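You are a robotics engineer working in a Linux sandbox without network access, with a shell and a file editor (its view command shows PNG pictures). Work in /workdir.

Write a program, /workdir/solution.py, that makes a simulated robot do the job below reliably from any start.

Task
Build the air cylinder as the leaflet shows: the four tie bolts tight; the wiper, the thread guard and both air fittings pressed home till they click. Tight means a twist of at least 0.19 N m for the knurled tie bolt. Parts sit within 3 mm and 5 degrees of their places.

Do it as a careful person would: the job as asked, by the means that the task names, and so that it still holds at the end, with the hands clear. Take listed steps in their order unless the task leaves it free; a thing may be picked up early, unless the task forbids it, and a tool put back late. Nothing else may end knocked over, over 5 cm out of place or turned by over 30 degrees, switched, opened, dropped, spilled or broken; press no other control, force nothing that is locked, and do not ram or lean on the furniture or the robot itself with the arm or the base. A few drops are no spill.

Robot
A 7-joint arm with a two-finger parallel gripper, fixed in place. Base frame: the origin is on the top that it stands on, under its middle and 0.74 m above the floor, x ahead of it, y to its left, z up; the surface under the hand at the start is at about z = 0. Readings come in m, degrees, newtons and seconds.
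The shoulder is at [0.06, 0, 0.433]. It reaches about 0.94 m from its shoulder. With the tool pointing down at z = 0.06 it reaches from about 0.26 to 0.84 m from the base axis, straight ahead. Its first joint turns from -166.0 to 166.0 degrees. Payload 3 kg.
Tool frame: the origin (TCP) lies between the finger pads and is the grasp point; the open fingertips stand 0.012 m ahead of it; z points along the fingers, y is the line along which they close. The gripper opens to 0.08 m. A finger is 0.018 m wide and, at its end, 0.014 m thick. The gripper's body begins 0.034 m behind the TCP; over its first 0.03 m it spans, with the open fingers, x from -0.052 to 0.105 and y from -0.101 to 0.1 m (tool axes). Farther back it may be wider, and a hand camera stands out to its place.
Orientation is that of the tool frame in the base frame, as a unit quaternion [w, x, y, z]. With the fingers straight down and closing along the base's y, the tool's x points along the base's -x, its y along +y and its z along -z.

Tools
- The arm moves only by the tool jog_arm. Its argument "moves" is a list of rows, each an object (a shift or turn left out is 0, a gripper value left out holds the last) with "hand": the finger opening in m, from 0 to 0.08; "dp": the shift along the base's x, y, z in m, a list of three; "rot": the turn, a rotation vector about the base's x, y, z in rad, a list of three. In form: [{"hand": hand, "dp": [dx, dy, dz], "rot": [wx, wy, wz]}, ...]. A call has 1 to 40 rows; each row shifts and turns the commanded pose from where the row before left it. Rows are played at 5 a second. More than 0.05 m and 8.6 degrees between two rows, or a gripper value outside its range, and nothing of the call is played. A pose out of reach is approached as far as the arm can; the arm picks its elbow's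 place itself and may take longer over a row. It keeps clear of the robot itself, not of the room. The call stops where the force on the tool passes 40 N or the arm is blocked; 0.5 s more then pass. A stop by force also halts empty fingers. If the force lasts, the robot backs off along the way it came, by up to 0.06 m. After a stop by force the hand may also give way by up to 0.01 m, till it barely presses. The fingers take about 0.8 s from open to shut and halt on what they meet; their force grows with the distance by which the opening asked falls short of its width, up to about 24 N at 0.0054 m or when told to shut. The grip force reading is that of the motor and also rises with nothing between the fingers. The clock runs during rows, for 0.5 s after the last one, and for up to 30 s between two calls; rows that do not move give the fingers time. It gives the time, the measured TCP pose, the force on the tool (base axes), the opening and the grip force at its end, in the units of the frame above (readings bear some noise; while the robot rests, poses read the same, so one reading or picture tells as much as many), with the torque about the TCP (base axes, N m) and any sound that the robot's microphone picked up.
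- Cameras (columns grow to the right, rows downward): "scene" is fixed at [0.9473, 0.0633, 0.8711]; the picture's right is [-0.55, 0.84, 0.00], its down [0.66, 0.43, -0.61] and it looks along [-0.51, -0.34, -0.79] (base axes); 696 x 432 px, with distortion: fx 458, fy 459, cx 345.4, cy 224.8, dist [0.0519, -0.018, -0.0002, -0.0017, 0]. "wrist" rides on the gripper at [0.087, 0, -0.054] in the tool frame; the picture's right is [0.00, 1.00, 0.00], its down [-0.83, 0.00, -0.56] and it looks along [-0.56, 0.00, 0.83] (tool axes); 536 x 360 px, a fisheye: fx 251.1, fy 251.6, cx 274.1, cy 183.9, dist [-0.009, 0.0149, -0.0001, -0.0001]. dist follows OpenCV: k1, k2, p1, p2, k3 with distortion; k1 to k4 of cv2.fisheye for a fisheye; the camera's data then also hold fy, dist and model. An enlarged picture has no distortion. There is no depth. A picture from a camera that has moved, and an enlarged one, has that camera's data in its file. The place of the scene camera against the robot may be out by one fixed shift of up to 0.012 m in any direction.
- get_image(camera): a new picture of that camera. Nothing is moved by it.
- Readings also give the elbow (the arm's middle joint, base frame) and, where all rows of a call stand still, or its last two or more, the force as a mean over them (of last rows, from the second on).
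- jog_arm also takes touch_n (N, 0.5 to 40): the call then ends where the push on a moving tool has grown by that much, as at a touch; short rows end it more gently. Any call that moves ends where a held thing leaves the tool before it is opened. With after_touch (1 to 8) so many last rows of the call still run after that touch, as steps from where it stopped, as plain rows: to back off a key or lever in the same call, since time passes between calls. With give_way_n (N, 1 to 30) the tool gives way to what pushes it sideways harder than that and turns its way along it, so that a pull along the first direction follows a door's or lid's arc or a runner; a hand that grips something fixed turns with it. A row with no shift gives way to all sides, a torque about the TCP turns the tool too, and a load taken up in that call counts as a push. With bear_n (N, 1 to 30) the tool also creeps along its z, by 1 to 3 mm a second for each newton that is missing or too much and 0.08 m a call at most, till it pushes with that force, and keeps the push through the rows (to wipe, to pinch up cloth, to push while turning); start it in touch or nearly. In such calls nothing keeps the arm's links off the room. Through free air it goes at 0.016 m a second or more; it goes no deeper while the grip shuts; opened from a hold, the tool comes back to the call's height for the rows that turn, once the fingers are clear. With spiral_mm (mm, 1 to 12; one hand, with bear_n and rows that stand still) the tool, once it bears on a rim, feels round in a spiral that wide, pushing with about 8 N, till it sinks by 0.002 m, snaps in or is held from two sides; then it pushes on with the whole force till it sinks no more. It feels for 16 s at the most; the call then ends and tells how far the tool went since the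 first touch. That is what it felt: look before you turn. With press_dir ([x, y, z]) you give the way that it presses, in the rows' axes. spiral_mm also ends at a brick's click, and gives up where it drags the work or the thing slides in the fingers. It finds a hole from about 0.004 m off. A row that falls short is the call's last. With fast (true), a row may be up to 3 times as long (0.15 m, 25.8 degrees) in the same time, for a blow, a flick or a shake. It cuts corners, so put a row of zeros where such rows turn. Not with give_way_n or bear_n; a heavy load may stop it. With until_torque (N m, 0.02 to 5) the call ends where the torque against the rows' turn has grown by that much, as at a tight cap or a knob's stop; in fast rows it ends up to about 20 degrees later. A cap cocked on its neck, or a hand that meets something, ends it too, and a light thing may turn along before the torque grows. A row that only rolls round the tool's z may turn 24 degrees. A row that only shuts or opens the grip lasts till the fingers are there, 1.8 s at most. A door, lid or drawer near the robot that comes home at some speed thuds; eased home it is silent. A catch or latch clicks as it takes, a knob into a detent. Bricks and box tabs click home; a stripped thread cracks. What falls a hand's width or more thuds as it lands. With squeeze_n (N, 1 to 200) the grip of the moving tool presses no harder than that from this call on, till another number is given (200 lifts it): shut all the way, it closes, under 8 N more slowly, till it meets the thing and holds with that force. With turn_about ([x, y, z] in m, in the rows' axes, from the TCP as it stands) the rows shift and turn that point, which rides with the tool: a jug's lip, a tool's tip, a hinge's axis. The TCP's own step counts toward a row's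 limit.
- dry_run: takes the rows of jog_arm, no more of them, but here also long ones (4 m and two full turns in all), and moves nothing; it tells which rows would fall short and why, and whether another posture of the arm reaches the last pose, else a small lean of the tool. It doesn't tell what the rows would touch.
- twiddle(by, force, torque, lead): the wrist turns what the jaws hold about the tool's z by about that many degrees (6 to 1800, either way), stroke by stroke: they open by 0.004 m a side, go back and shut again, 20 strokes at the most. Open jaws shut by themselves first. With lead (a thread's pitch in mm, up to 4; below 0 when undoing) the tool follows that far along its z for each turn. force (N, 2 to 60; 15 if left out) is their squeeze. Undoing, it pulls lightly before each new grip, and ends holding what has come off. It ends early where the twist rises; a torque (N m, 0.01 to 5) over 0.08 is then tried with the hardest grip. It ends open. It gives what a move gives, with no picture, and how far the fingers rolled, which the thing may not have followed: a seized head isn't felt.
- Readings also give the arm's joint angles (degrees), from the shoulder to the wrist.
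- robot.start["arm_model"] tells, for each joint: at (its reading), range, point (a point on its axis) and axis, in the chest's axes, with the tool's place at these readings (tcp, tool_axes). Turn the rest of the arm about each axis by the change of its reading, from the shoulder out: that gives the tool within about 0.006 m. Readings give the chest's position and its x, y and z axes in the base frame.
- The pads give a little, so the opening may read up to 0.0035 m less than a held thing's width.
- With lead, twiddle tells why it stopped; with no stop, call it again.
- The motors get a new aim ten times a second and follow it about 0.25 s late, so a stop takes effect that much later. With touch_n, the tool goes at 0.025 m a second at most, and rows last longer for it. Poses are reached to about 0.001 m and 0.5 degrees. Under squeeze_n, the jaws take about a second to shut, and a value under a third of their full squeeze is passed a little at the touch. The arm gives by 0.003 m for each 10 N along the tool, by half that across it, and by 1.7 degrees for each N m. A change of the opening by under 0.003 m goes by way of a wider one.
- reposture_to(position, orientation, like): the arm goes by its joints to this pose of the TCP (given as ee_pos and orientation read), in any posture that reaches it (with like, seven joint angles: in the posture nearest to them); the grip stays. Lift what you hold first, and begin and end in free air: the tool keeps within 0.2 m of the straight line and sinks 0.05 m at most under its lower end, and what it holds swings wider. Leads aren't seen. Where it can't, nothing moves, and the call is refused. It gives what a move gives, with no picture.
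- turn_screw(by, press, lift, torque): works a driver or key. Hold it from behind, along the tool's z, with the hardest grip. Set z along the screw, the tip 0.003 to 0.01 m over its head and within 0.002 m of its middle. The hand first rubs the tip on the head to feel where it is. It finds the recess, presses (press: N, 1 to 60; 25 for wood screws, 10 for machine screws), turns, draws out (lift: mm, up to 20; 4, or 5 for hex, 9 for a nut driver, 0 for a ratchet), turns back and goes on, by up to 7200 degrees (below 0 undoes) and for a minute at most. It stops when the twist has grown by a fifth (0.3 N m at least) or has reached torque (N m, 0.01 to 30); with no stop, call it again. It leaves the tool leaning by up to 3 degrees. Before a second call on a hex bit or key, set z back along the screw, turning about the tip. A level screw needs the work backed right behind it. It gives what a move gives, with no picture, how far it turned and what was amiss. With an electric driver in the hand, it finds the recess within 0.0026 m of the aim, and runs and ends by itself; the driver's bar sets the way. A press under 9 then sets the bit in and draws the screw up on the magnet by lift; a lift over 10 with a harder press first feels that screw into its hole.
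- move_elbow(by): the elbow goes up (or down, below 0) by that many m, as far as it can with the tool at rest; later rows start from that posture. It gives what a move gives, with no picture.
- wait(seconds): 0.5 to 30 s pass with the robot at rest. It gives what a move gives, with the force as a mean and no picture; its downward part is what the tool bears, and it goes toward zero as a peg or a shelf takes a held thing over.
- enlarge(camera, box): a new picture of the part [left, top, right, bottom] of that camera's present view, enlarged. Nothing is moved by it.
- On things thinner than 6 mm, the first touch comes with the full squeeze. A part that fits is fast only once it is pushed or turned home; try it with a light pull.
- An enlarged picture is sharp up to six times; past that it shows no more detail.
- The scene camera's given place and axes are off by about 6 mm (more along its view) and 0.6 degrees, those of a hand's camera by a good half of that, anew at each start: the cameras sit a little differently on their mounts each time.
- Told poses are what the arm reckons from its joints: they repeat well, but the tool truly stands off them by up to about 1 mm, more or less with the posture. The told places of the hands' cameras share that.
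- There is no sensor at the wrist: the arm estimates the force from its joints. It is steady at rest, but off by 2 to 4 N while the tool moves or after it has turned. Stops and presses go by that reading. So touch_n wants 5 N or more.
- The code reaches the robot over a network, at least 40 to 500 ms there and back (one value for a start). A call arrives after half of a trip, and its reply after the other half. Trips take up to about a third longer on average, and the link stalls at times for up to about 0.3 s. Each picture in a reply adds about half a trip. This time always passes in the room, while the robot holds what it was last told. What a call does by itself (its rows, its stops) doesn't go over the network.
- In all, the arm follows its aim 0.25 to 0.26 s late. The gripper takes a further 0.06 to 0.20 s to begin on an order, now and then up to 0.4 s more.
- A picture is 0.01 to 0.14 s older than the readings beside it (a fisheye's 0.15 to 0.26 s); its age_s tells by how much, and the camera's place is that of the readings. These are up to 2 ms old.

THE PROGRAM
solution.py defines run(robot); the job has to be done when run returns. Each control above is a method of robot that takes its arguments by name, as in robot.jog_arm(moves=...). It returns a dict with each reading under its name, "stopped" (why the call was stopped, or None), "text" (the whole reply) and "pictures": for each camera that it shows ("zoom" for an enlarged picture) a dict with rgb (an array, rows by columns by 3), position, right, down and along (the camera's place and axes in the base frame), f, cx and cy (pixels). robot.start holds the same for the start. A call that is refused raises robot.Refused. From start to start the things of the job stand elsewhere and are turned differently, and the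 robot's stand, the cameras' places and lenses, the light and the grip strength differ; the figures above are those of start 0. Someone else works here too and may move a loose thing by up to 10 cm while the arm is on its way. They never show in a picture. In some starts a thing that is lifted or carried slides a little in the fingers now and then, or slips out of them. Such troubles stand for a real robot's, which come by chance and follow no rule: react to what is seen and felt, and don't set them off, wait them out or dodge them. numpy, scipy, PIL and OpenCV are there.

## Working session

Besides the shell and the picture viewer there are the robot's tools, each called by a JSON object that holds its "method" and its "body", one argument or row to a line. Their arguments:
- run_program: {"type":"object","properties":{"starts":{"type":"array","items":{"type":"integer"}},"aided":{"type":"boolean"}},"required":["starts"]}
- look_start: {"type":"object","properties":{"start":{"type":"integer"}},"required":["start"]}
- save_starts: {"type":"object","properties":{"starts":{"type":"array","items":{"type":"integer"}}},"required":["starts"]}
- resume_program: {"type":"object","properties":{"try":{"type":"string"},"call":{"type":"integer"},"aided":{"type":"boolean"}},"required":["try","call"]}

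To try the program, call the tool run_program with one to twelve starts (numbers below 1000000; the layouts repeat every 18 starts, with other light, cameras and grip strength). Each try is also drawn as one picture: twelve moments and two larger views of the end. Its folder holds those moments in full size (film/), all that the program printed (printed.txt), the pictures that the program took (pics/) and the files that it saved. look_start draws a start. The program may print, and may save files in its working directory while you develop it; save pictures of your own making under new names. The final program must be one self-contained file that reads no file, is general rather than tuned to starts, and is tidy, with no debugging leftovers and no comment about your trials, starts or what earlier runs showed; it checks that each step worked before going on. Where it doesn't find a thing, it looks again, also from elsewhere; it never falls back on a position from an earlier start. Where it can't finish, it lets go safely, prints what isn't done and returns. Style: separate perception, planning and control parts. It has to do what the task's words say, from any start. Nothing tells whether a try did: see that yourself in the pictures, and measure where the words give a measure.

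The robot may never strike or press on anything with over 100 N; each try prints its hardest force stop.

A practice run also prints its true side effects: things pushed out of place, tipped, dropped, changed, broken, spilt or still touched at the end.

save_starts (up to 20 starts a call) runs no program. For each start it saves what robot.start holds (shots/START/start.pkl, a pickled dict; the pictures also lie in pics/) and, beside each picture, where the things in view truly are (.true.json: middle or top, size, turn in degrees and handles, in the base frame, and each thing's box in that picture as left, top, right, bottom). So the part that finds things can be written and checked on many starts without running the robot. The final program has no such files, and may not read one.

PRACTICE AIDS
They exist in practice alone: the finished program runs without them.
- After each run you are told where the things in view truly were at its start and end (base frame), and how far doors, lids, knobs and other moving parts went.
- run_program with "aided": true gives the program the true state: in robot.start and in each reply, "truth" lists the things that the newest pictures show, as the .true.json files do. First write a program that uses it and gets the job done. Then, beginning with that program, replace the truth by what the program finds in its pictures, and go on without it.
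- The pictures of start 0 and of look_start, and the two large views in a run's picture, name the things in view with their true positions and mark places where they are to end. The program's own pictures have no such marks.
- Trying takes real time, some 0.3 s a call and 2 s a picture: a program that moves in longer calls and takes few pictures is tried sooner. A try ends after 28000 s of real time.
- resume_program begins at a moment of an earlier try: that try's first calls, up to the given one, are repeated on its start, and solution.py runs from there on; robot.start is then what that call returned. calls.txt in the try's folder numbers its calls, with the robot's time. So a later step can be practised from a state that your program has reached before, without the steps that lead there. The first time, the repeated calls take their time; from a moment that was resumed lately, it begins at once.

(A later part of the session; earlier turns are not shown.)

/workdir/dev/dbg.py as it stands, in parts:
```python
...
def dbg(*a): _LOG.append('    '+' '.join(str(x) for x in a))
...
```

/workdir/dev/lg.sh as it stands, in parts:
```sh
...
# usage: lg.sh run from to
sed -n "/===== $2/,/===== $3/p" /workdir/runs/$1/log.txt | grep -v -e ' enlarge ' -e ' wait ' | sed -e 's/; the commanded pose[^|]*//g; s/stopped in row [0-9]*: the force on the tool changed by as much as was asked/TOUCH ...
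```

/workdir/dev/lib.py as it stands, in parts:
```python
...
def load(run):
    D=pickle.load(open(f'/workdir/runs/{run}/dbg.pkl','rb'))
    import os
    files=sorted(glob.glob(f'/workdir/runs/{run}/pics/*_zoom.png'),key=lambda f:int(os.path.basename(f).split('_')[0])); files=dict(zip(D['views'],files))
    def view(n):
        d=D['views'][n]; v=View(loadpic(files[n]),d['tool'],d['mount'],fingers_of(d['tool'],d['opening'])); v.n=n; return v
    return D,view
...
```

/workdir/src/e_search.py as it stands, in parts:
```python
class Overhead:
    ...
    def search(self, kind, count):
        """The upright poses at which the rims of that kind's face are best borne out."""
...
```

{"method": "run_program", "body": {
  "starts": [108,109,110,111,112,114,115,117,118,120,121,122],
  "aided": true
}}

```text
start 108: the program ran to its end; ended at 1582 s after 502 calls; force stops 0; side effects: none; picture: runs/019_start108/film.png
truly, at the start (base frame, m): barrel seal middle [0.505, -0.178, 0.012], turned -179.0 degrees; yellow end stop middle [0.591, -0.311, 0.007], turned 67.0 degrees; cylinder barrel middle [0.395, -0.448, 0.045], turned -4.0 degrees; piston rod middle [0.784, -0.301, 0.075], turned -168.0 degrees; sensor ring middle [0.671, -0.472, 0.005], turned 78.0 degrees; stroke spacer middle [0.506, -0.079, 0.009], turned 67.0 degrees; bumper ring middle [0.73, -0.228, 0.005], turned -95.0 degrees; cylinder head middle [0.359, -0.16, 0.021], turned -158.0 degrees; bronze rod bush middle [-0.008, -0.422, 0.014], turned -109.0 degrees; knurled tie bolt middle [0.26, -0.41, 0.077], turned -167.0 degrees; knurled tie bolt middle [0.199, -0.423, 0.077], turned -167.0 degrees; knurled tie bolt middle [0.143, -0.437, 0.077], turned -167.0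 degrees; knurled tie bolt middle [0.082, -0.45, 0.077], turned -167.0 degrees; rod wiper middle [0.18, -0.267, 0.009], turned 95.0 degrees; red thread guard middle [0.507, -0.46, 0.01], turned -45.0 degrees; green air fitting middle [0.217, -0.359, 0.045], turned -167.0 degrees
truly, at the end (base frame, m): cylinder head middle [0.412, -0.33, 0.135], turned 180.0 degrees; knurled tie bolt middle [0.396, -0.364, 0.097], turned 168.0 degrees; knurled tie bolt middle [0.464, -0.296, 0.097], turned 178.0 degrees; knurled tie bolt middle [0.396, -0.296, 0.097], turned -128.0 degrees; knurled tie bolt middle [0.464, -0.364, 0.097], turned -141.0 degrees; rod wiper middle [0.43, -0.33, 0.158], turned 105.0 degrees; red thread guard middle [0.43, -0.33, 0.182], turned -41.0 degrees; green air fitting middle [0.43, -0.268, 0.041], turned -157.0 degrees; yellow air fitting middle [0.368, -0.33, 0.144], turned 93.0 degrees; seal rest middle [0.506, -0.177, 0.005], turned -179.0 degrees; bolt stand middle [0.165, -0.401, 0.02], turned -167.0 degrees; air cylinder leaflet middle [0.381, -0.628, 0.133], turned 175.0 degrees
The cylinder is built.

start 109: the program ran to its end; ended at 1680 s after 883 calls; force stops 0; side effects: none; picture: runs/019_start109/film.png
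truly, at the start (base frame, m): barrel seal middle [0.144, 0.618, 0.012], turned -122.0 degrees; yellow end stop middle [0.036, 0.673, 0.007], turned 37.0 degrees; cylinder barrel middle [0.434, 0.646, 0.045], turned 66.0 degrees; piston rod middle [0.358, 0.785, 0.075], turned 151.0 degrees; sensor ring middle [0.167, 0.8, 0.005], turned 117.0 degrees; stroke spacer middle [0.314, 0.664, 0.009], turned -71.0 degrees; bumper ring middle [0.494, 0.486, 0.005], turned 81.0 degrees; cylinder head middle [0.146, 0.462, 0.021], turned -24.0 degrees; bronze rod bush middle [0.48, 0.222, 0.014], turned 127.0 degrees; knurled tie bolt middle [0.411, 0.272, 0.077], turned -107.0 degrees; knurled tie bolt middle [0.391, 0.213, 0.077], turned -107.0 degrees; knurled tie bolt middle [0.375, 0.157, 0.077], turned -107.0 degrees; knurled tie bolt middle [0.356, 0.098, 0.077], turned -107.0 degrees; rod wiper middle [0.561, 0.14, 0.009], turned -39.0 degrees; red thread guard middle [0.248, 0.727, 0.01], turned -13.0 degrees; green air fitting middle [0.344, 0.26, 0.045], turned -107.0 degrees
truly, at the end (base frame, m): cylinder barrel middle [0.33, 0.48, 0.077], turned 116.0 degrees; piston rod middle [0.33, 0.481, 0.111], turned 141.0 degrees; cylinder head middle [0.33, 0.463, 0.135], turned -90.0 degrees; knurled tie bolt middle [0.364, 0.446, 0.103], turned -86.0 degrees; knurled tie bolt middle [0.296, 0.446, 0.103], turned -31.0 degrees; knurled tie bolt middle [0.364, 0.514, 0.103], turned -46.0 degrees; knurled tie bolt middle [0.296, 0.514, 0.103], turned -119.0 degrees; rod wiper middle [0.33, 0.481, 0.159], turned 41.0 degrees; red thread guard middle [0.315, 0.624, 0.009], turned -128.0 degrees; green air fitting middle [0.268, 0.48, 0.041], turned -112.0 degrees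; yellow air fitting middle [0.33, 0.419, 0.145], turned -69.0 degrees; seal rest middle [0.144, 0.618, 0.005], turned -122.0 degrees; bolt stand middle [0.355, 0.194, 0.02], turned -107.0 degrees; air cylinder leaflet middle [0.646, 0.436, 0.133], turned -91.0 degrees
GAVE UP 12
GAVE UP 14

start 110: the program ran to its end; ended at 1752 s after 598 calls; force stops 19, the hardest at 52 N; side effects: none; picture: runs/019_start110/film.png
truly, at the start (base frame, m): barrel seal middle [0.263, 0.469, 0.012], turned -130.0 degrees; yellow end stop middle [0.289, 0.731, 0.007], turned 128.0 degrees; cylinder barrel middle [0.431, 0.179, 0.045], turned -123.0 degrees; piston rod middle [0.377, 0.471, 0.075], turned 115.0 degrees; sensor ring middle [0.145, 0.284, 0.005], turned 23.0 degrees; stroke spacer middle [0.395, 0.276, 0.009], turned -176.0 degrees; bumper ring middle [0.393, 0.57, 0.005], turned -69.0 degrees; cylinder head middle [0.238, 0.078, 0.021], turned 30.0 degrees; bronze rod bush middle [0.451, -0.192, 0.014], turned -53.0 degrees; knurled tie bolt middle [0.432, 0.063, 0.077], turned -94.0 degrees; knurled tie bolt middle [0.428, 0.0, 0.077], turned -94.0 degrees; knurled tie bolt middle [0.425, -0.057, 0.077], turned -94.0 degrees; knurled tie bolt middle [0.42, -0.119, 0.077], turned -94.0 degrees; rod wiper middle [0.218, -0.105, 0.009], turned -32.0 degrees; red thread guard middle [0.427, 0.627, 0.01], turned 146.0 degrees; green air fitting middle [0.371, 0.036, 0.045], turned -94.0 degrees
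truly, at the end (base frame, m): cylinder barrel middle [0.28, 0.28, 0.076], turned 135.0 degrees; piston rod middle [0.28, 0.28, 0.111], turned 109.0 degrees; cylinder head middle [0.28, 0.262, 0.135], turned -91.0 degrees; knurled tie bolt middle [0.314, 0.246, 0.097], turned -116.0 degrees; knurled tie bolt middle [0.314, 0.314, 0.097], turned -71.0 degrees; knurled tie bolt middle [0.246, 0.246, 0.097], turned -27.0 degrees; knurled tie bolt middle [0.246, 0.314, 0.097], turned -50.0 degrees; rod wiper middle [0.28, 0.28, 0.158], turned -8.0 degrees; red thread guard middle [0.28, 0.28, 0.182], turned 80.0 degrees; green air fitting middle [0.218, 0.28, 0.041], turned -38.0 degrees; yellow air fitting middle [0.28, 0.218, 0.144], turned -39.0 degrees; seal rest middle [0.263, 0.469, 0.005], turned -130.0 degrees; air cylinder leaflet middle [0.597, 0.311, 0.133], turned -89.0 degrees; bolt stand middle [0.397, -0.026, 0.02], turned -94.0 degrees
The cylinder is built.

start 111: the program ran to its end; ended at 1607 s after 882 calls; force stops 0; side effects: none; picture: runs/019_start111/film.png
truly, at the start (base frame, m): barrel seal middle [0.28, 0.506, 0.012], turned -105.0 degrees; yellow end stop middle [0.193, 0.373, 0.007], turned 66.0 degrees; cylinder barrel middle [0.448, 0.533, 0.045], turned -180.0 degrees; piston rod middle [0.515, 0.664, 0.075], turned -62.0 degrees; sensor ring middle [0.415, 0.645, 0.005], turned -3.0 degrees; stroke spacer middle [0.484, 0.321, 0.009], turned 133.0 degrees; bumper ring middle [0.185, 0.633, 0.005], turned 137.0 degrees; cylinder head middle [0.468, 0.227, 0.021], turned -3.0 degrees; bronze rod bush middle [0.179, 0.261, 0.014], turned -71.0 degrees; knurled tie bolt middle [0.438, 0.131, 0.077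], turned -92.0 degrees; knurled tie bolt middle [0.435, 0.068, 0.077], turned -92.0 degrees; knurled tie bolt middle [0.434, 0.011, 0.077], turned -92.0 degrees; knurled tie bolt middle [0.431, -0.052, 0.077], turned -92.0 degrees; rod wiper middle [0.61, -0.015, 0.009], turned -60.0 degrees; red thread guard middle [0.156, 0.447, 0.01], turned 180.0 degrees; green air fitting middle [0.377, 0.102, 0.045], turned -92.0 degrees
truly, at the end (base frame, m): cylinder barrel middle [0.33, 0.33, 0.077], turned 120.0 degrees; cylinder head middle [0.33, 0.312, 0.135], turned -90.0 degrees; knurled tie bolt middle [0.44, 0.226, 0.008], turned -28.0 degrees; knurled tie bolt middle [0.47, 0.15, 0.009], turned 48.0 degrees; knurled tie bolt middle [0.296, 0.296, 0.103], turned -15.0 degrees; knurled tie bolt middle [0.364, 0.364, 0.103], turned -34.0 degrees; rod wiper middle [0.33, 0.33, 0.159], turned 30.0 degrees; red thread guard middle [0.555, 0.306, 0.012], turned -150.0 degrees; green air fitting middle [0.268, 0.33, 0.041], turned 81.0 degrees; yellow air fitting middle [0.33, 0.268, 0.145], turned 6.0 degrees; seal rest middle [0.281, 0.506, 0.005], turned -105.0 degrees; bolt stand middle [0.405, 0.041, 0.02], turned -92.0 degrees; air cylinder leaflet middle [0.662, 0.393, 0.133], turned -90.0 degrees
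GAVE UP 8
GAVE UP 9
GAVE UP 14

start 112: the program ran to its end; ended at 2075 s after 561 calls; force stops 0; side effects: none; picture: runs/019_start112/film.png
truly, at the start (base frame, m): barrel seal middle [0.25, 0.558, 0.012], turned -88.0 degrees; yellow end stop middle [0.168, 0.667, 0.007], turned 170.0 degrees; cylinder barrel middle [0.375, 0.686, 0.045], turned 100.0 degrees; piston rod middle [0.065, 0.697, 0.075], turned 5.0 degrees; sensor ring middle [0.476, 0.52, 0.005], turned 53.0 degrees; stroke spacer middle [0.372, 0.605, 0.009], turned 93.0 degrees; bumper ring middle [0.548, 0.621, 0.005], turned -50.0 degrees; cylinder head middle [0.127, 0.333, 0.021], turned 50.0 degrees; bronze rod bush middle [0.331, 0.186, 0.014], turned -78.0 degrees; knurled tie bolt middle [0.454, 0.202, 0.077], turned -82.0 degrees; knurled tie bolt middle [0.461, 0.14, 0.077], turned -82.0 degrees; knurled tie bolt middle [0.47, 0.083, 0.077], turned -82.0 degrees; knurled tie bolt middle [0.477, 0.021, 0.077], turned -82.0 degrees; rod wiper middle [0.191, 0.007, 0.009], turned 0.0 degrees; red thread guard middle [0.15, 0.567, 0.01], turned 2.0 degrees; green air fitting middle [0.399, 0.164, 0.045], turned -82.0 degrees
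truly, at the end (base frame, m): cylinder barrel middle [0.33, 0.38, 0.076], turned 139.0 degrees; cylinder head middle [0.33, 0.362, 0.135], turned -90.0 degrees; knurled tie bolt middle [0.364, 0.346, 0.097], turned -108.0 degrees; knurled tie bolt middle [0.296, 0.414, 0.097], turned -84.0 degrees; knurled tie bolt middle [0.296, 0.346, 0.097], turned -20.0 degrees; knurled tie bolt middle [0.364, 0.414, 0.097], turned -81.0 degrees; rod wiper middle [0.33, 0.38, 0.158], turned -19.0 degrees; red thread guard middle [0.33, 0.38, 0.182], turned -102.0 degrees; green air fitting middle [0.268, 0.38, 0.041], turned 71.0 degrees; yellow air fitting middle [0.33, 0.318, 0.145], turned 8.0 degrees; bolt stand middle [0.436, 0.108, 0.02], turned -82.0 degrees; air cylinder leaflet middle [0.647, 0.367, 0.133], turned -92.0 degrees
The cylinder is built.

start 114: the program ran to its end; ended at 2012 s after 413 calls; force stops 2, the hardest at 40 N; side effects: none; picture: runs/019_start114/film.png
truly, at the start (base frame, m): barrel seal middle [0.314, 0.359, 0.012], turned -72.0 degrees; yellow end stop middle [0.228, 0.501, 0.007], turned -32.0 degrees; cylinder barrel middle [0.469, 0.136, 0.045], turned -87.0 degrees; piston rod middle [0.556, 0.49, 0.075], turned -137.0 degrees; sensor ring middle [0.307, 0.64, 0.005], turned 19.0 degrees; stroke spacer middle [0.159, 0.339, 0.009], turned -67.0 degrees; bumper ring middle [0.428, 0.385, 0.005], turned -134.0 degrees; cylinder head middle [0.312, -0.027, 0.021], turned -166.0 degrees; bronze rod bush middle [0.209, -0.161, 0.014], turned 112.0 degrees; knurled tie bolt middle [0.483, -0.044, 0.077], turned -84.0 degrees; knurled tie bolt middle [0.489, -0.107, 0.077], turned -84.0 degrees; knurled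 tie bolt middle [0.496, -0.164, 0.077], turned -84.0 degrees; knurled tie bolt middle [0.502, -0.226, 0.077], turned -84.0 degrees; rod wiper middle [0.305, -0.216, 0.009], turned 128.0 degrees; red thread guard middle [0.21, 0.427, 0.01], turned -113.0 degrees; green air fitting middle [0.427, -0.082, 0.045], turned -84.0 degrees
truly, at the end (base frame, m): cylinder barrel middle [0.33, 0.18, 0.076], turned -52.0 degrees; piston rod middle [0.33, 0.18, 0.111], turned 23.0 degrees; cylinder head middle [0.33, 0.162, 0.135], turned -90.0 degrees; bronze rod bush middle [0.209, -0.161, 0.014], turned 112.0 degrees; knurled tie bolt middle [0.364, 0.146, 0.097], turned -123.0 degrees; knurled tie bolt middle [0.296, 0.214, 0.097], turned 76.0 degrees; knurled tie bolt middle [0.296, 0.146, 0.097], turned -39.0 degrees; knurled tie bolt middle [0.364, 0.214, 0.097], turned -58.0 degrees; rod wiper middle [0.305, -0.216, 0.009], turned 128.0 degrees; red thread guard middle [0.21, 0.427, 0.01], turned -113.0 degrees; green air fitting middle [0.427, -0.082, 0.045], turned -84.0 degrees; yellow air fitting middle [0.44, -0.201, 0.045], turned -84.0 degrees; seal rest middle [0.314, 0.359, 0.005], turned -72.0 degrees; air cylinder leaflet middle [0.659, 0.102, 0.133], turned -88.0 degrees; bolt stand middle [0.463, -0.138, 0.02], turned -84.0 degrees
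Not fitted: bronze rod bush, rod wiper, red thread guard, yellow air fitting, green air fitting; the tie bolts are not all tight.

start 115: the program ran to its end; ended at 1606 s after 413 calls; force stops 0; side effects: none; picture: runs/019_start115/film.png
truly, at the start (base frame, m): barrel seal middle [0.327, 0.442, 0.012], turned -97.0 degrees; yellow end stop middle [0.412, 0.429, 0.007], turned -56.0 degrees; cylinder barrel middle [0.328, 0.674, 0.045], turned -12.0 degrees; piston rod middle [0.413, 0.661, 0.075], turned -45.0 degrees; sensor ring middle [0.185, 0.317, 0.005], turned -3.0 degrees; stroke spacer middle [0.48, 0.528, 0.009], turned 113.0 degrees; bumper ring middle [0.485, 0.449, 0.005], turned 120.0 degrees; cylinder head middle [0.22, 0.085, 0.021], turned -143.0 degrees; bronze rod bush middle [0.182, 0.242, 0.014], turned -16.0 degrees; knurled tie bolt middle [0.48, 0.134, 0.077], turned -80.0 degrees; knurled tie bolt middle [0.49, 0.072, 0.077], turned -80.0 degrees; knurled tie bolt middle [0.501, 0.015, 0.077], turned -80.0 degrees; knurled tie bolt middle [0.511, -0.047, 0.077], turned -80.0 degrees; rod wiper middle [0.323, -0.106, 0.009], turned 48.0 degrees; red thread guard middle [0.431, 0.537, 0.01], turned -55.0 degrees; green air fitting middle [0.426, 0.093, 0.045], turned -80.0 degrees
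truly, at the end (base frame, m): cylinder barrel middle [0.33, 0.28, 0.077], turned -92.0 degrees; piston rod middle [0.33, 0.28, 0.111], turned -55.0 degrees; bumper ring middle [0.33, 0.28, 0.088], turned 108.0 degrees; cylinder head middle [0.221, 0.085, 0.021], turned -143.0 degrees; bronze rod bush middle [0.182, 0.242, 0.014], turned -16.0 degrees; knurled tie bolt middle [0.48, 0.134, 0.077], turned -80.0 degrees; knurled tie bolt middle [0.49, 0.072, 0.077], turned -80.0 degrees; knurled tie bolt middle [0.501, 0.015, 0.077], turned -80.0 degrees; knurled tie bolt middle [0.511, -0.047, 0.077], turned -80.0 degrees; rod wiper middle [0.323, -0.106, 0.009], turned 48.0 degrees; red thread guard middle [0.431, 0.537, 0.01], turned -55.0 degrees; green air fitting middle [0.426, 0.093, 0.045], turned -80.0 degrees; yellow air fitting middle [0.447, -0.026, 0.045], turned -80.0 degrees; seal rest middle [0.327, 0.442, 0.005], turned -97.0 degrees; air cylinder leaflet middle [0.659, 0.267, 0.133], turned -89.0 degrees; bolt stand middle [0.466, 0.039, 0.02], turned -80.0 degrees
GAVE UP 7

start 117: the program ran to its end; ended at 1598 s after 428 calls; force stops 0; side effects: none; picture: runs/019_start117/film.png
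truly, at the start (base frame, m): barrel seal middle [0.615, -0.123, 0.012], turned 176.0 degrees; yellow end stop middle [0.445, -0.073, 0.007], turned 125.0 degrees; cylinder barrel middle [0.619, -0.292, 0.045], turned 84.0 degrees; piston rod middle [0.846, -0.297, 0.075], turned 168.0 degrees; sensor ring middle [0.368, -0.073, 0.005], turned 5.0 degrees; stroke spacer middle [0.646, -0.219, 0.009], turned -156.0 degrees; bumper ring middle [0.702, -0.174, 0.005], turned 92.0 degrees; cylinder head middle [0.242, -0.115, 0.021], turned -122.0 degrees; bronze rod bush middle [0.187, -0.258, 0.014], turned -141.0 degrees; knurled tie bolt middle [0.199, -0.405, 0.077], turned 180.0 degrees; knurled tie bolt middle [0.136, -0.404, 0.077], turned 180.0 degrees; rod wiper middle [0.278, -0.326, 0.009], turned -121.0 degrees; red thread guard middle [0.766, -0.071, 0.01], turned -99.0 degrees; green air fitting middle [0.168, -0.345, 0.045], turned 180.0 degrees; yellow air fitting middle [0.048, -0.345, 0.045], turned 180.0 degrees; seal rest middle [0.615, -0.123, 0.005], turned 176.0 degrees
truly, at the end (base frame, m): cylinder barrel middle [0.43, -0.23, 0.077], turned 114.0 degrees; piston rod middle [0.43, -0.23, 0.111], turned -173.0 degrees; sensor ring middle [0.43, -0.23, 0.06], turned -21.0 degrees; bumper ring middle [0.43, -0.23, 0.088], turned 77.0 degrees; cylinder head middle [0.243, -0.119, 0.021], turned -122.0 degrees; bronze rod bush middle [0.187, -0.258, 0.014], turned -141.0 degrees; knurled tie bolt middle [0.199, -0.405, 0.077], turned 180.0 degrees; knurled tie bolt middle [0.136, -0.404, 0.077], turned 180.0 degrees; knurled tie bolt middle [0.079, -0.405, 0.077], turned 180.0 degrees; knurled tie bolt middle [0.016, -0.404, 0.077], turned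 180.0 degrees; rod wiper middle [0.278, -0.326, 0.009], turned -121.0 degrees; red thread guard middle [0.766, -0.071, 0.01], turned -99.0 degrees; green air fitting middle [0.168, -0.345, 0.045], turned 180.0 degrees; yellow air fitting middle [0.048, -0.345, 0.045], turned 180.0 degrees; air cylinder leaflet middle [0.481, -0.512, 0.133], turned 171.0 degrees
GAVE UP 7

start 118: the program ran to its end; ended at 1567 s after 516 calls; force stops 0; side effects: none; picture: runs/019_start118/film.png
truly, at the start (base frame, m): barrel seal middle [0.574, 0.19, 0.012], turned -148.0 degrees; yellow end stop middle [0.617, 0.355, 0.007], turned -4.0 degrees; cylinder barrel middle [0.558, -0.104, 0.045], turned 101.0 degrees; piston rod middle [0.733, 0.13, 0.075], turned 30.0 degrees; sensor ring middle [0.856, 0.158, 0.005], turned 5.0 degrees; stroke spacer middle [0.686, 0.271, 0.009], turned 115.0 degrees; bumper ring middle [0.745, 0.316, 0.005], turned 84.0 degrees; cylinder head middle [0.381, 0.189, 0.021], turned 97.0 degrees; knurled tie bolt middle [0.417, -0.091, 0.077], turned -122.0 degrees; knurled tie bolt middle [0.384, -0.144, 0.077], turned -122.0 degrees; knurled tie bolt middle [0.354, -0.193, 0.077], turned -122.0 degrees; knurled tie bolt middle [0.32, -0.246, 0.077], turned -122.0 degrees; rod wiper middle [0.412, -0.441, 0.009], turned -86.0 degrees; red thread guard middle [0.688, 0.209, 0.01], turned -94.0 degrees; green air fitting middle [0.35, -0.086, 0.045], turned -122.0 degrees; yellow air fitting middle [0.287, -0.188, 0.045], turned -122.0 degrees
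truly, at the end (base frame, m): cylinder barrel middle [0.502, 0.035, 0.076], turned 126.0 degrees; cylinder head middle [0.489, 0.023, 0.135], turned -135.0 degrees; knurled tie bolt middle [0.502, -0.013, 0.097], turned -153.0 degrees; knurled tie bolt middle [0.502, 0.084, 0.097], turned -144.0 degrees; knurled tie bolt middle [0.454, 0.036, 0.097], turned -65.0 degrees; knurled tie bolt middle [0.55, 0.036, 0.097], turned -103.0 degrees; rod wiper middle [0.502, 0.035, 0.158], turned -61.0 degrees; red thread guard middle [0.502, 0.035, 0.182], turned -94.0 degrees; green air fitting middle [0.458, 0.079, 0.041], turned -154.0 degrees; yellow air fitting middle [0.458, -0.008, 0.144], turned -47.0 degrees; seal rest middle [0.574, 0.19, 0.005], turned -148.0 degrees; bolt stand middle [0.344, -0.153, 0.02], turned -122.0 degrees; air cylinder leaflet middle [0.804, -0.138, 0.133], turned -135.0 degrees
The cylinder is built.

start 120: the program ran to its end; ended at 1414 s after 750 calls; force stops 0; side effects: none; picture: runs/019_start120/film.png
truly, at the start (base frame, m): barrel seal middle [0.438, 0.246, 0.012], turned -139.0 degrees; yellow end stop middle [0.692, 0.072, 0.007], turned -159.0 degrees; cylinder barrel middle [0.641, 0.18, 0.045], turned 50.0 degrees; piston rod middle [0.663, 0.341, 0.075], turned -92.0 degrees; sensor ring middle [0.762, 0.221, 0.005], turned 110.0 degrees; stroke spacer middle [0.446, 0.347, 0.009], turned -107.0 degrees; bumper ring middle [0.576, 0.011, 0.005], turned -104.0 degrees; cylinder head middle [0.509, -0.102, 0.021], turned -141.0 degrees; bronze rod bush middle [0.295, -0.047, 0.014], turned -108.0 degrees; knurled tie bolt middle [0.373, -0.177, 0.077], turned -139.0 degrees; knurled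 tie bolt middle [0.326, -0.217, 0.077], turned -139.0 degrees; knurled tie bolt middle [0.282, -0.256, 0.077], turned -139.0 degrees; knurled tie bolt middle [0.234, -0.296, 0.077], turned -139.0 degrees; rod wiper middle [0.3, 0.056, 0.009], turned -70.0 degrees; red thread guard middle [0.847, 0.112, 0.01], turned 73.0 degrees; green air fitting middle [0.311, -0.152, 0.045], turned -139.0 degrees
truly, at the end (base frame, m): cylinder barrel middle [0.467, 0.071, 0.077], turned -4.0 degrees; piston rod middle [0.467, 0.071, 0.111], turned -107.0 degrees; cylinder head middle [0.454, 0.059, 0.135], turned -135.0 degrees; bronze rod bush middle [0.467, 0.071, 0.15], turned -113.0 degrees; knurled tie bolt middle [0.467, 0.023, 0.103], turned -106.0 degrees; knurled tie bolt middle [0.515, 0.071, 0.103], turned -90.0 degrees; knurled tie bolt middle [0.419, 0.071, 0.103], turned -132.0 degrees; knurled tie bolt middle [0.467, 0.119, 0.103], turned -58.0 degrees; rod wiper middle [0.307, 0.058, 0.009], turned -69.0 degrees; red thread guard middle [0.834, 0.098, 0.009], turned 121.0 degrees; green air fitting middle [0.423, 0.115, 0.041], turned -109.0 degrees; yellow air fitting middle [0.423, 0.028, 0.145], turned -44.0 degrees; seal rest middle [0.437, 0.246, 0.005], turned -139.0 degrees; bolt stand middle [0.285, -0.214, 0.02], turned -139.0 degrees; air cylinder leaflet middle [0.725, -0.142, 0.133], turned -135.0 degrees
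GAVE UP 13
GAVE UP 14

start 121: the program ran to its end; ended at 2029 s after 542 calls; force stops 0; side effects: none; picture: runs/019_start121/film.png
truly, at the start (base frame, m): barrel seal middle [0.205, 0.544, 0.012], turned -81.0 degrees; yellow end stop middle [0.203, 0.694, 0.007], turned -23.0 degrees; cylinder barrel middle [0.418, 0.385, 0.045], turned -15.0 degrees; piston rod middle [0.351, 0.61, 0.075], turned 164.0 degrees; sensor ring middle [0.061, 0.536, 0.005], turned 173.0 degrees; stroke spacer middle [0.3, 0.498, 0.009], turned -174.0 degrees; bumper ring middle [0.4, 0.75, 0.005], turned -68.0 degrees; cylinder head middle [0.067, 0.355, 0.021], turned -143.0 degrees; bronze rod bush middle [0.203, 0.02, 0.014], turned -47.0 degrees; knurled tie bolt middle [0.41, 0.134, 0.077], turned -88.0 degrees; knurled tie bolt middle [0.411, 0.072, 0.077], turned -88.0 degrees; knurled tie bolt middle [0.414, 0.014, 0.077], turned -88.0 degrees; knurled tie bolt middle [0.415, -0.048, 0.077], turned -88.0 degrees; rod wiper middle [0.439, 0.228, 0.009], turned 121.0 degrees; red thread guard middle [0.379, 0.529, 0.01], turned -66.0 degrees; green air fitting middle [0.351, 0.102, 0.045], turned -88.0 degrees
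truly, at the end (base frame, m): cylinder barrel middle [0.28, 0.33, 0.076], turned -16.0 degrees; piston rod middle [0.28, 0.33, 0.111], turned 159.0 degrees; cylinder head middle [0.28, 0.312, 0.135], turned -90.0 degrees; knurled tie bolt middle [0.314, 0.296, 0.097], turned -115.0 degrees; knurled tie bolt middle [0.246, 0.296, 0.097], turned -19.0 degrees; knurled tie bolt middle [0.314, 0.364, 0.097], turned -75.0 degrees; knurled tie bolt middle [0.246, 0.364, 0.097], turned -63.0 degrees; rod wiper middle [0.28, 0.33, 0.158], turned 91.0 degrees; red thread guard middle [0.28, 0.33, 0.182], turned -111.0 degrees; green air fitting middle [0.218, 0.33, 0.041], turned -104.0 degrees; yellow air fitting middle [0.28, 0.268, 0.145], turned 111.0 degrees; seal rest middle [0.205, 0.544, 0.005], turned -81.0 degrees; air cylinder leaflet middle [0.596, 0.373, 0.133], turned -89.0 degrees; bolt stand middle [0.383, 0.043, 0.02], turned -88.0 degrees
The cylinder is built.

start 122: the program ran to its end; ended at 1160 s after 644 calls; force stops 0; side effects: none; picture: runs/019_start122/film.png
truly, at the start (base frame, m): barrel seal middle [0.247, 0.516, 0.012], turned -80.0 degrees; yellow end stop middle [0.504, 0.328, 0.007], turned -57.0 degrees; cylinder barrel middle [0.287, 0.678, 0.045], turned -84.0 degrees; piston rod middle [0.413, 0.501, 0.075], turned -12.0 degrees; sensor ring middle [0.421, 0.595, 0.005], turned 153.0 degrees; stroke spacer middle [0.489, 0.465, 0.009], turned -163.0 degrees; bumper ring middle [0.261, 0.416, 0.005], turned -17.0 degrees; cylinder head middle [0.151, 0.343, 0.021], turned 101.0 degrees; bronze rod bush middle [0.2, -0.083, 0.014], turned 155.0 degrees; knurled tie bolt middle [0.389, 0.02, 0.077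], turned -89.0 degrees; knurled tie bolt middle [0.389, -0.043, 0.077], turned -89.0 degrees; knurled tie bolt middle [0.391, -0.101, 0.077], turned -89.0 degrees; knurled tie bolt middle [0.391, -0.163, 0.077], turned -89.0 degrees; rod wiper middle [0.315, 0.102, 0.009], turned 138.0 degrees; red thread guard middle [0.173, 0.632, 0.01], turned -90.0 degrees; green air fitting middle [0.33, -0.012, 0.045], turned -89.0 degrees
truly, at the end (base frame, m): cylinder barrel middle [0.33, 0.28, 0.077], turned -164.0 degrees; cylinder head middle [0.33, 0.262, 0.135], turned -90.0 degrees; bronze rod bush middle [0.206, -0.087, 0.014], turned 155.0 degrees; knurled tie bolt middle [0.296, 0.314, 0.103], turned -56.0 degrees; knurled tie bolt middle [0.364, 0.314, 0.103], turned 92.0 degrees; knurled tie bolt middle [0.296, 0.246, 0.103], turned 2.0 degrees; knurled tie bolt middle [0.364, 0.246, 0.103], turned -32.0 degrees; rod wiper middle [0.33, 0.28, 0.159], turned -162.0 degrees; red thread guard middle [0.33, 0.28, 0.182], turned -74.0 degrees; green air fitting middle [0.268, 0.28, 0.041], turned 60.0 degrees; yellow air fitting middle [0.33, 0.218, 0.146], turned -144.0 degrees; seal rest middle [0.248, 0.515, 0.005], turned -80.0 degrees; bolt stand middle [0.36, -0.072, 0.02], turned -89.0 degrees; air cylinder leaflet middle [0.658, 0.314, 0.133], turned -89.0 degrees
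GAVE UP 12
```

```bash
cd /workdir; cat > dev/by2.py <<'E'
import pickle,sys,re
for run in sys.argv[1:]:
    D=pickle.load(open(f'runs/{run}/dbg.pkl','rb')); T=D.get('truth',{}); print('==',run,end='')
    L=open(f'runs/{run}/log.txt').read().split('\n'); last=None
    def yaw(n,p,after):
        for m in (sorted(k for k in T if k>=n) if after else sorted((k for k in T if k<n),reverse=True)):
            for t in T[m]:
                if 'tie bolt' in t['name'] and abs(t['centre'][0]*1000-p[0])<9 and abs(t['centre'][1]*1000-p[1])<9: return t['yaw']
        return 0
    for l in L:
        if ' twiddle ' in l and '->' in l:
            n=int(l.split()[0]); p=eval(re.search(r' p=(\[[^]]*\])',l)[1]); k=(round(p[0]/10),round(p[1]/10))
            if last is None or abs(p[0]-last[0])+abs(p[1]-last[1])>20: print('\n ',k,end=' ')
            last=p; r=re.search(r'rolled: ([-\d.]+)',l); s=re.search('STOPPED<([^>|]*)',l)
            s='' if not s else 'T' if 'twist at' in s[1] else 'F' if 'force' in s[1] else 'S'+re.search(r'about ([\d.]+)',s[1])[1] if 'about' in s[1] else s[1]
            print(f"{float(r[1]) if r else 0:.0f}{s}({(yaw(n,p,0)-yaw(n,p,1)+5)%360-5:.0f},z{p[2]:.0f})",end=' ')
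        elif last and 'seated' in l and 'proper' not in ''.join(L[:L.index(l)]): x=l.split(); print(f'[{float(x[1]):.2f} {float(x[-2]):.1f}]',end=' ')
    print()
E
python3 dev/by2.py 019_start{108,110,118,112,114,121}; grep -h -m1 -o "hand=0.0 .*g=[0-9.]*" runs/019_start{108,110,118,112,114,121}/log.txt | sed 's/.* g=//' | tr '\n' ' '
```

```text
== 019_start108
  (40, -36) 960(240,z172) 900(177,z171) 221(221,z169) 
  (46, -30) 1120(40,z172) 900(178,z170) 133(133,z168) 
  (40, -36) 114T(123,z169) [0.59 25.6] 
  (46, -30) 27T(34,z168) [0.57 25.7] 
  (40, -30) 1210(131,z171) 900(183,z168) 64T(88,z168) [0.54 25.1] 
  (46, -36) 1030(310,z172) 900(180,z169) 260T(259,z170) [0.58 25.6] 
  (40, -36) 1T(1,z169) [0.53 25.3] 
  (46, -30) 9T(-2,z169) [0.61 25.2] 
  (40, -30) 2T(-4,z169) [0.59 25.2] 
  (46, -36) 21T(6,z169) [0.55 25.2] 
== 019_start110
  (31, 25) 950(229,z174) 900(173,z171) 231(230,z170) 
  (25, 31) 940(221,z173) 900(181,z171) 313(314,z169) 
  (31, 25) 115T(129,z170) [0.53 25.7] 
  (25, 31) 22T(22,z168) [0.48 25.2] 
  (25, 25) 990(274,z173) 312F(354,z173) 41F(55,z172) 102F(133,z177) 0F(0,z171) 11F(13,z174) 11F(12,z173) 1F(2,z171) 0F(0,z171) 11F(17,z170) 11F(11,z171) 2F(3,z173) 0F(0,z172) 1F(8,z170) 0F(0,z171) 0F(0,z171) 0F(0,z171) 0F(0,z170) 21F(22,z172) 0F(0,z174) [0.54 26.6] 556T(214,z170) [0.65 24.5] 63T(4,z170) [0.54 24.8] 
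  (31, 31) 1030(309,z173) 900(177,z168) 261T(259,z168) [0.56 25.4] 
  (31, 24) 22T(0,z170) [0.52 25.5] 
  (25, 31) 11T(8,z168) [0.53 25.2] 
  (25, 25) 2T(0,z169) [0.49 25.2] 
  (31, 31) 2T(1,z169) [0.58 25.3] 
== 019_start118
  (50, -1) 1140(60,z172) 900(181,z168) 41(41,z170) 
  (50, 8) 940(221,z174) 900(180,z170) 313(313,z169) 
  (50, -1) 110T(124,z168) [0.50 25.2] 
  (50, 8) 1T(14,z169) [0.59 25.1] 
  (45, 4) 1050(333,z172) 900(181,z169) 234T(240,z169) [0.67 24.9] 
  (55, 4) 1050(329,z171) 900(178,z169) 235T(241,z168) [0.58 25.2] 
  (50, -1) 1T(0,z168) [0.55 25.2] 
  (50, 8) 2T(18,z169) [0.57 24.3] 
  (45, 4) 0T(-1,z168) [0.57 25.1] 
  (55, 4) 1T(2,z168) [0.59 25.1] 
== 019_start112
  (36, 35) 1130(49,z171) 900(180,z168) 51(51,z169) 
  (30, 41) 940(221,z171) 900(181,z171) 313(314,z168) 
  (36, 35) 209T(118,z169) [0.56 24.9] 
  (30, 42) 630T(30,z172) [0.49 24.7] 
  (30, 35) 1040(322,z171) 900(181,z168) 400T(254,z170) [0.52 24.7] 
  (36, 41) 1040(321,z169) 900(182,z168) 225T(242,z168) [0.58 25.1] 
  (36, 35) 655T(3,z173) [0.50 25.0] 
  (30, 41) 522(10,z172) 703T(3,z173) [0.62 24.9] 
  (30, 35) 536T(-1,z172) [0.64 24.7] 
  (36, 41) 681(11,z173) 389T(2,z171) [0.61 25.1] 
== 019_start114
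  (36, 15) 1120(42,z170) 890(172,z170) 71(71,z169) 
  (30, 21) 910(191,z172) 900(182,z170) 343(343,z169) 
  (37, 15) 297T(114,z171) [0.53 25.0] 
  (30, 21) 221F(21,z170) 130F(4,z170) 65T(5,z170) [0.46 24.5] 
  (30, 15) 990(268,z172) 900(180,z171) 364T(310,z169) [0.52 25.1] 
  (36, 21) 1060(337,z172) 900(180,z172) 320T(233,z171) [0.55 25.0] 
  (36, 15) 750(4,z175) 900(3,z176) 539(1,z174) [0.56 25.0] 573T(2,z173) [0.51 24.7] 
  (30, 21) 231T(5,z172) [0.51 24.6] 
  (30, 15) 313T(2,z170) [0.48 24.8] 
== 019_start121
  (31, 30) 1140(61,z172) 900(182,z170) 41(41,z169) 
  (25, 36) 940(217,z171) 900(181,z169) 313(313,z169) 
  (31, 30) 280T(115,z172) [0.50 25.0] 
  (25, 36) 446T(30,z171) [0.57 25.1] 
  (25, 30) 990(271,z172) 900(186,z169) 376T(293,z170) [0.62 24.8] 
  (31, 36) 1040(315,z170) 900(180,z170) 288T(260,z169) [0.50 24.4] 
  (31, 30) 478T(0,z173) [0.54 25.0] 
  (25, 36) 761(14,z174) 363T(0,z172) [0.51 24.9] 
  (25, 30) 143T(3,z170) [0.57 25.0] 
  (31, 36) 731(9,z174) 306T(1,z171) [0.62 24.8] 
26.0 25.9 42.0 37.9 41.9 29.6 
```

```bash
cd /workdir; f() { grep -v -e enlarge -e ' wait' -e turned | sed -e 's/; the commanded pose[^|]*//g; s/| stop.*| fingers/|/; s/| stops.*//; s/^[0-9]*[-:]//; s/ force=.*->//; s/the force on the tool passed its limit//; s/ (the readings are from after the stop)//; s/\(\.[0-9]\)[0-9]*/\1/g; s/, /,/g; s/ t=[0-9.]*//' | cut -c1-200; }; grep -B16 -A26 -m1 "passed its limit" runs/019_start110/log.txt | f; echo;  grep -B6 -A7 -m1 "passed its limit" runs/019_start114/log.txt | f; tail -n 22 runs/019_start114/log.txt | f | uniq
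```

```text
    mate 0.7 0.6 [ 0.4 -0.1 -0.0] -0.2
331 jog_arm touch_n=8 n=2 dp=[-0.1,0.1,-34.7] -> p=[246.5,313.7,168.9] F=[0.6,-2.1,-0.2] w=38.5 g=0.1
332 twiddle by=1800.0 p=[245.9,313.9,168.5] F=[2.4,0.5,0.1] w=38.7 g=0.1 q=[61,7,-2,162,1,11,-34] STOPPED<the twist at the wrist rose to the torque asked for> | fingers rolled: 22.0 | strokes: 2 | sto
333 jog_arm n=3 dp=[0.0,0.0,34.0] -> p=[246.0,313.8,202.5] F=[0.8,0.4,0.3] w=38.7 g=0.1
    seated 0.4 0.3 [-0.2  -0.4 -4.8] 25.1 0.0
335 jog_arm n=2 dp=[0.0,0.0,15.6] -> p=[245.7,313.7,218.2] F=[1.4,-0.9,0.5] w=38.7 g=0.1
336 reposture_to  -> p=[246.4,245.7,218.4] F=[0.4,0.6,0.5] w=38.7 g=0.1 q=[56,-12,-4,173,-2,19,4]
337 jog_arm n=2 dp=[0.0,0.0,-9.0] -> p=[245.9,245.4,208.8] F=[0.5,-0.6,1.3] w=38.7 g=0.0
    mate 0.7 0.7 [ 0.7 -0.2  0.1] -0.3
339 jog_arm touch_n=8 n=2 dp=[0.0,0.4,-34.3] -> p=[246.3,245.4,174.4] F=[-0.6,0.9,0.7] w=38.7 g=0.0
340 twiddle by=1800.0 p=[245.4,246.2,172.9] F=[-3.0,2.3,0.7] w=37.9 g=0.0 q=[33,0,20,172,0,8,93] | fingers rolled: 990.0 | strokes: 7
341 jog_arm touch_n=8 n=2 dp=[0.5,-0.2,-0.8] -> p=[245.3,246.3,172.2] F=[-0.3,0.5,0.3] w=37.9 g=0.1
342 twiddle by=1800.0 p=[246.3,245.8,173.3] F=[4.1,0.2,-1.5] w=23.6 g=26.1 q=[29,0,23,172,-4,8,84] STOPPED< at 40 N| rolled: 312.0 | strokes: 3
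343 jog_arm n=2 dp=[0.0,0.0,0.0] hand=37.9 -> p=[246.3,245.9,173.2] F=[0.9,0.6,-0.3] w=38.5 g=0.0 
344 jog_arm touch_n=8 n=2 dp=[-0.4,0.2,-2.1] -> p=[246.2,245.7,171.2] F=[-0.1,0.1,0.3] w=38.5 g=0.1 
345 twiddle by=1800.0 p=[245.6,247.9,171.6] F=[-4.3,-3.4,9.7] w=23.6 g=25.6 q=[19,1,33,171,-7,8,-39] STOPPED< at 40 N| rolled: 41.0 | strokes: 1
346 jog_arm n=2 dp=[0.0,0.0,0.0] hand=38.5 -> p=[245.6,247.9,171.5] F=[2.7,-3.2,-0.8] w=38.5 g=0.1 
347 jog_arm touch_n=8 n=2 dp=[0.3,-1.9,-0.5] -> p=[246.2,246.2,170.8] F=[-0.8,0.1,-1.0] w=38.5 g=0.1 
348 twiddle by=1800.0 p=[243.8,247.5,176.7] F=[-1.7,3.1,0.6] w=23.6 g=26.0 q=[19,-1,36,172,5,9,86] STOPPED< at 40 N| rolled: 102.0 | strokes: 2
349 jog_arm n=2 dp=[0.0,0.0,0.0] hand=38.5 -> p=[243.8,247.5,176.6] F=[-2.7,3.3,1.9] w=38.5 g=0.0 
350 jog_arm touch_n=8 n=2 dp=[2.1,-1.5,-5.8] -> p=[245.9,245.6,170.5] F=[-0.9,-0.8,-0.6] w=38.5 g=0.1 
351 twiddle by=1800.0 p=[246.1,245.8,171.4] F=[3.5,-4.5,-4.1] w=23.6 g=26.1 q=[4,1,47,171,-6,8,-87] STOPPED< at 40 N| rolled: 0.0 | strokes: 0
352 jog_arm n=2 dp=[0.0,0.0,0.0] hand=38.5 -> p=[246.1,245.8,171.4] F=[3.0,-4.1,-3.4] w=38.5 g=0.0 
353 jog_arm touch_n=8 n=2 dp=[-0.2,0.2,-0.5] -> p=[246.1,245.8,171.4] F=[0.0,0.1,0.0] w=38.5 g=0.0 
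354 twiddle by=1800.0 p=[246.3,245.4,173.5] F=[-3.2,-0.2,7.3] w=23.6 g=26.2 q=[2,0,50,171,-3,9,-77] STOPPED< at 40 N| rolled: 11.0 | strokes: 1
355 jog_arm n=2 dp=[0.0,0.0,0.0] hand=38.5 -> p=[246.3,245.5,173.4] F=[-0.2,0.4,0.8] w=38.5 g=0.1 
356 jog_arm touch_n=8 n=2 dp=[-0.4,0.6,-2.7] -> p=[246.1,245.9,171.0] F=[-0.2,0.7,0.4] w=38.5 g=0.1 
357 twiddle by=1800.0 p=[245.8,246.0,172.6] F=[-2.5,-0.6,4.8] w=23.6 g=25.5 q=[2,1,51,171,-2,8,-65] STOPPED< at 40 N| rolled: 11.0 | strokes: 1
358 jog_arm n=2 dp=[0.0,0.0,0.0] hand=38.5 -> p=[245.8,246.1,172.6] F=[-0.2,1.8,-1.1] w=38.5 g=0.0 
359 jog_arm touch_n=8 n=2 dp=[0.1,-0.0,-1.8] -> p=[245.7,246.1,170.9] F=[0.2,-1.4,0.5] w=38.5 g=0.1 
360 twiddle by=1800.0 p=[245.7,246.2,171.3] F=[-1.1,-2.1,0.7] w=23.6 g=26.1 q=[1,1,49,171,-9,8,-57] STOPPED< at 40 N| rolled: 1.0 | strokes: 1
361 jog_arm n=2 dp=[0.0,0.0,0.0] hand=38.5 -> p=[245.7,246.2,171.3] F=[-0.5,-0.9,1.5] w=38.5 g=0.0 

339 jog_arm n=2 dp=[0.0,0.0,15.1] -> p=[365.1,146.2,220.4] F=[0.9,-2.5,3.7] w=37.5 g=0.0
340 reposture_to  -> p=[295.9,214.4,217.8] F=[3.0,-2.8,4.8] w=37.5 g=0.0 q=[44,-10,-2,171,-1,20,-97]
341 jog_arm n=2 dp=[0.0,0.0,-14.0] -> p=[295.4,213.9,204.1] F=[1.4,-2.6,5.4] w=37.5 g=0.0
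    mate 0.7 0.6 [ 0.1 -0.8 -0.2 ] 0.1
343 jog_arm touch_n=8 n=2 dp=[0.8,-1.0,-35.4] -> p=[295.8,213.1,168.9] F=[0.6,0.2,-0.9] w=37.5 g=0.0
344 twiddle by=1800.0 p=[295.8,210.7,169.9] F=[-4.9,1.8,-2.7] w=24.2 g=14.1 q=[109,5,-59,169,28,10,119] STOPPED< at 40 N| rolled: 221.0 | strokes: 2
345 jog_arm n=2 dp=[0.0,0.0,0.0] hand=37.5 -> p=[295.8,210.7,169.8] F=[-4.1,2.9,-5.9] w=37.7 g=0.1 
346 jog_arm touch_n=8 n=2 dp=[0.5,2.5,-1.4] -> p=[296.3,213.3,168.2] F=[0.1,-0.7,-0.8] w=37.7 g=0.0 
347 twiddle by=1800.0 p=[294.8,216.5,169.8] F=[0.4,-1.3,1.4] w=24.2 g=13.6 q=[83,3,-36,169,12,8,93] STOPPED< at 40 N| rolled: 130.0 | strokes: 2
348 jog_arm n=2 dp=[0.0,0.0,0.0] hand=37.7 -> p=[294.7,216.5,169.7] F=[2.0,-1.1,1.4] w=37.7 g=0.0 
349 jog_arm touch_n=8 n=2 dp=[1.5,-3.3,-1.3] -> p=[295.7,213.0,168.0] F=[-2.1,-1.3,-2.0] w=37.7 g=0.1 
407 jog_arm n=2 dp=[0.0,0.0,-14.7] -> p=[296.6,145.9,203.2] F=[-6.2,1.9,-5.9] w=38.0 g=0.1 
    mate 0.7 0.6 [ 0.1  -0.0 -0.0] 0.1
409 jog_arm touch_n=8 n=2 dp=[-0.2,0.3,-34.6] -> p=[296.2,145.6,168.2] F=[-0.1,1.4,1.0] w=38.0 g=0.1 
410 twiddle by=1800.0 p=[296.2,145.8,169.6] F=[0.5,0.6,2.6] w=38.4 g=0.1 q=[-24,31,69,155,112,-31,-48] STOPPED<the twist at the wrist rose to the torque asked for> | rolled: 313.0 | strokes: 6 | stopp
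411 jog_arm n=3 dp=[0.0,0.0,34.0] -> p=[296.7,145.8,203.7] F=[2.4,-0.5,0.6] w=38.4 g=0.0 
    seated 0.4 0.6 [-0.2  -0.2  -5.2] 24.7 0.0
    SETBACK a bolt is out of the hand's reach
413 jog_arm touch_n=10 n=2 dp=[0.0,0.0,40.0] -> p=[296.2,145.8,243.6] F=[-3.4,0.0,1.4] w=38.4 g=0.0 
```

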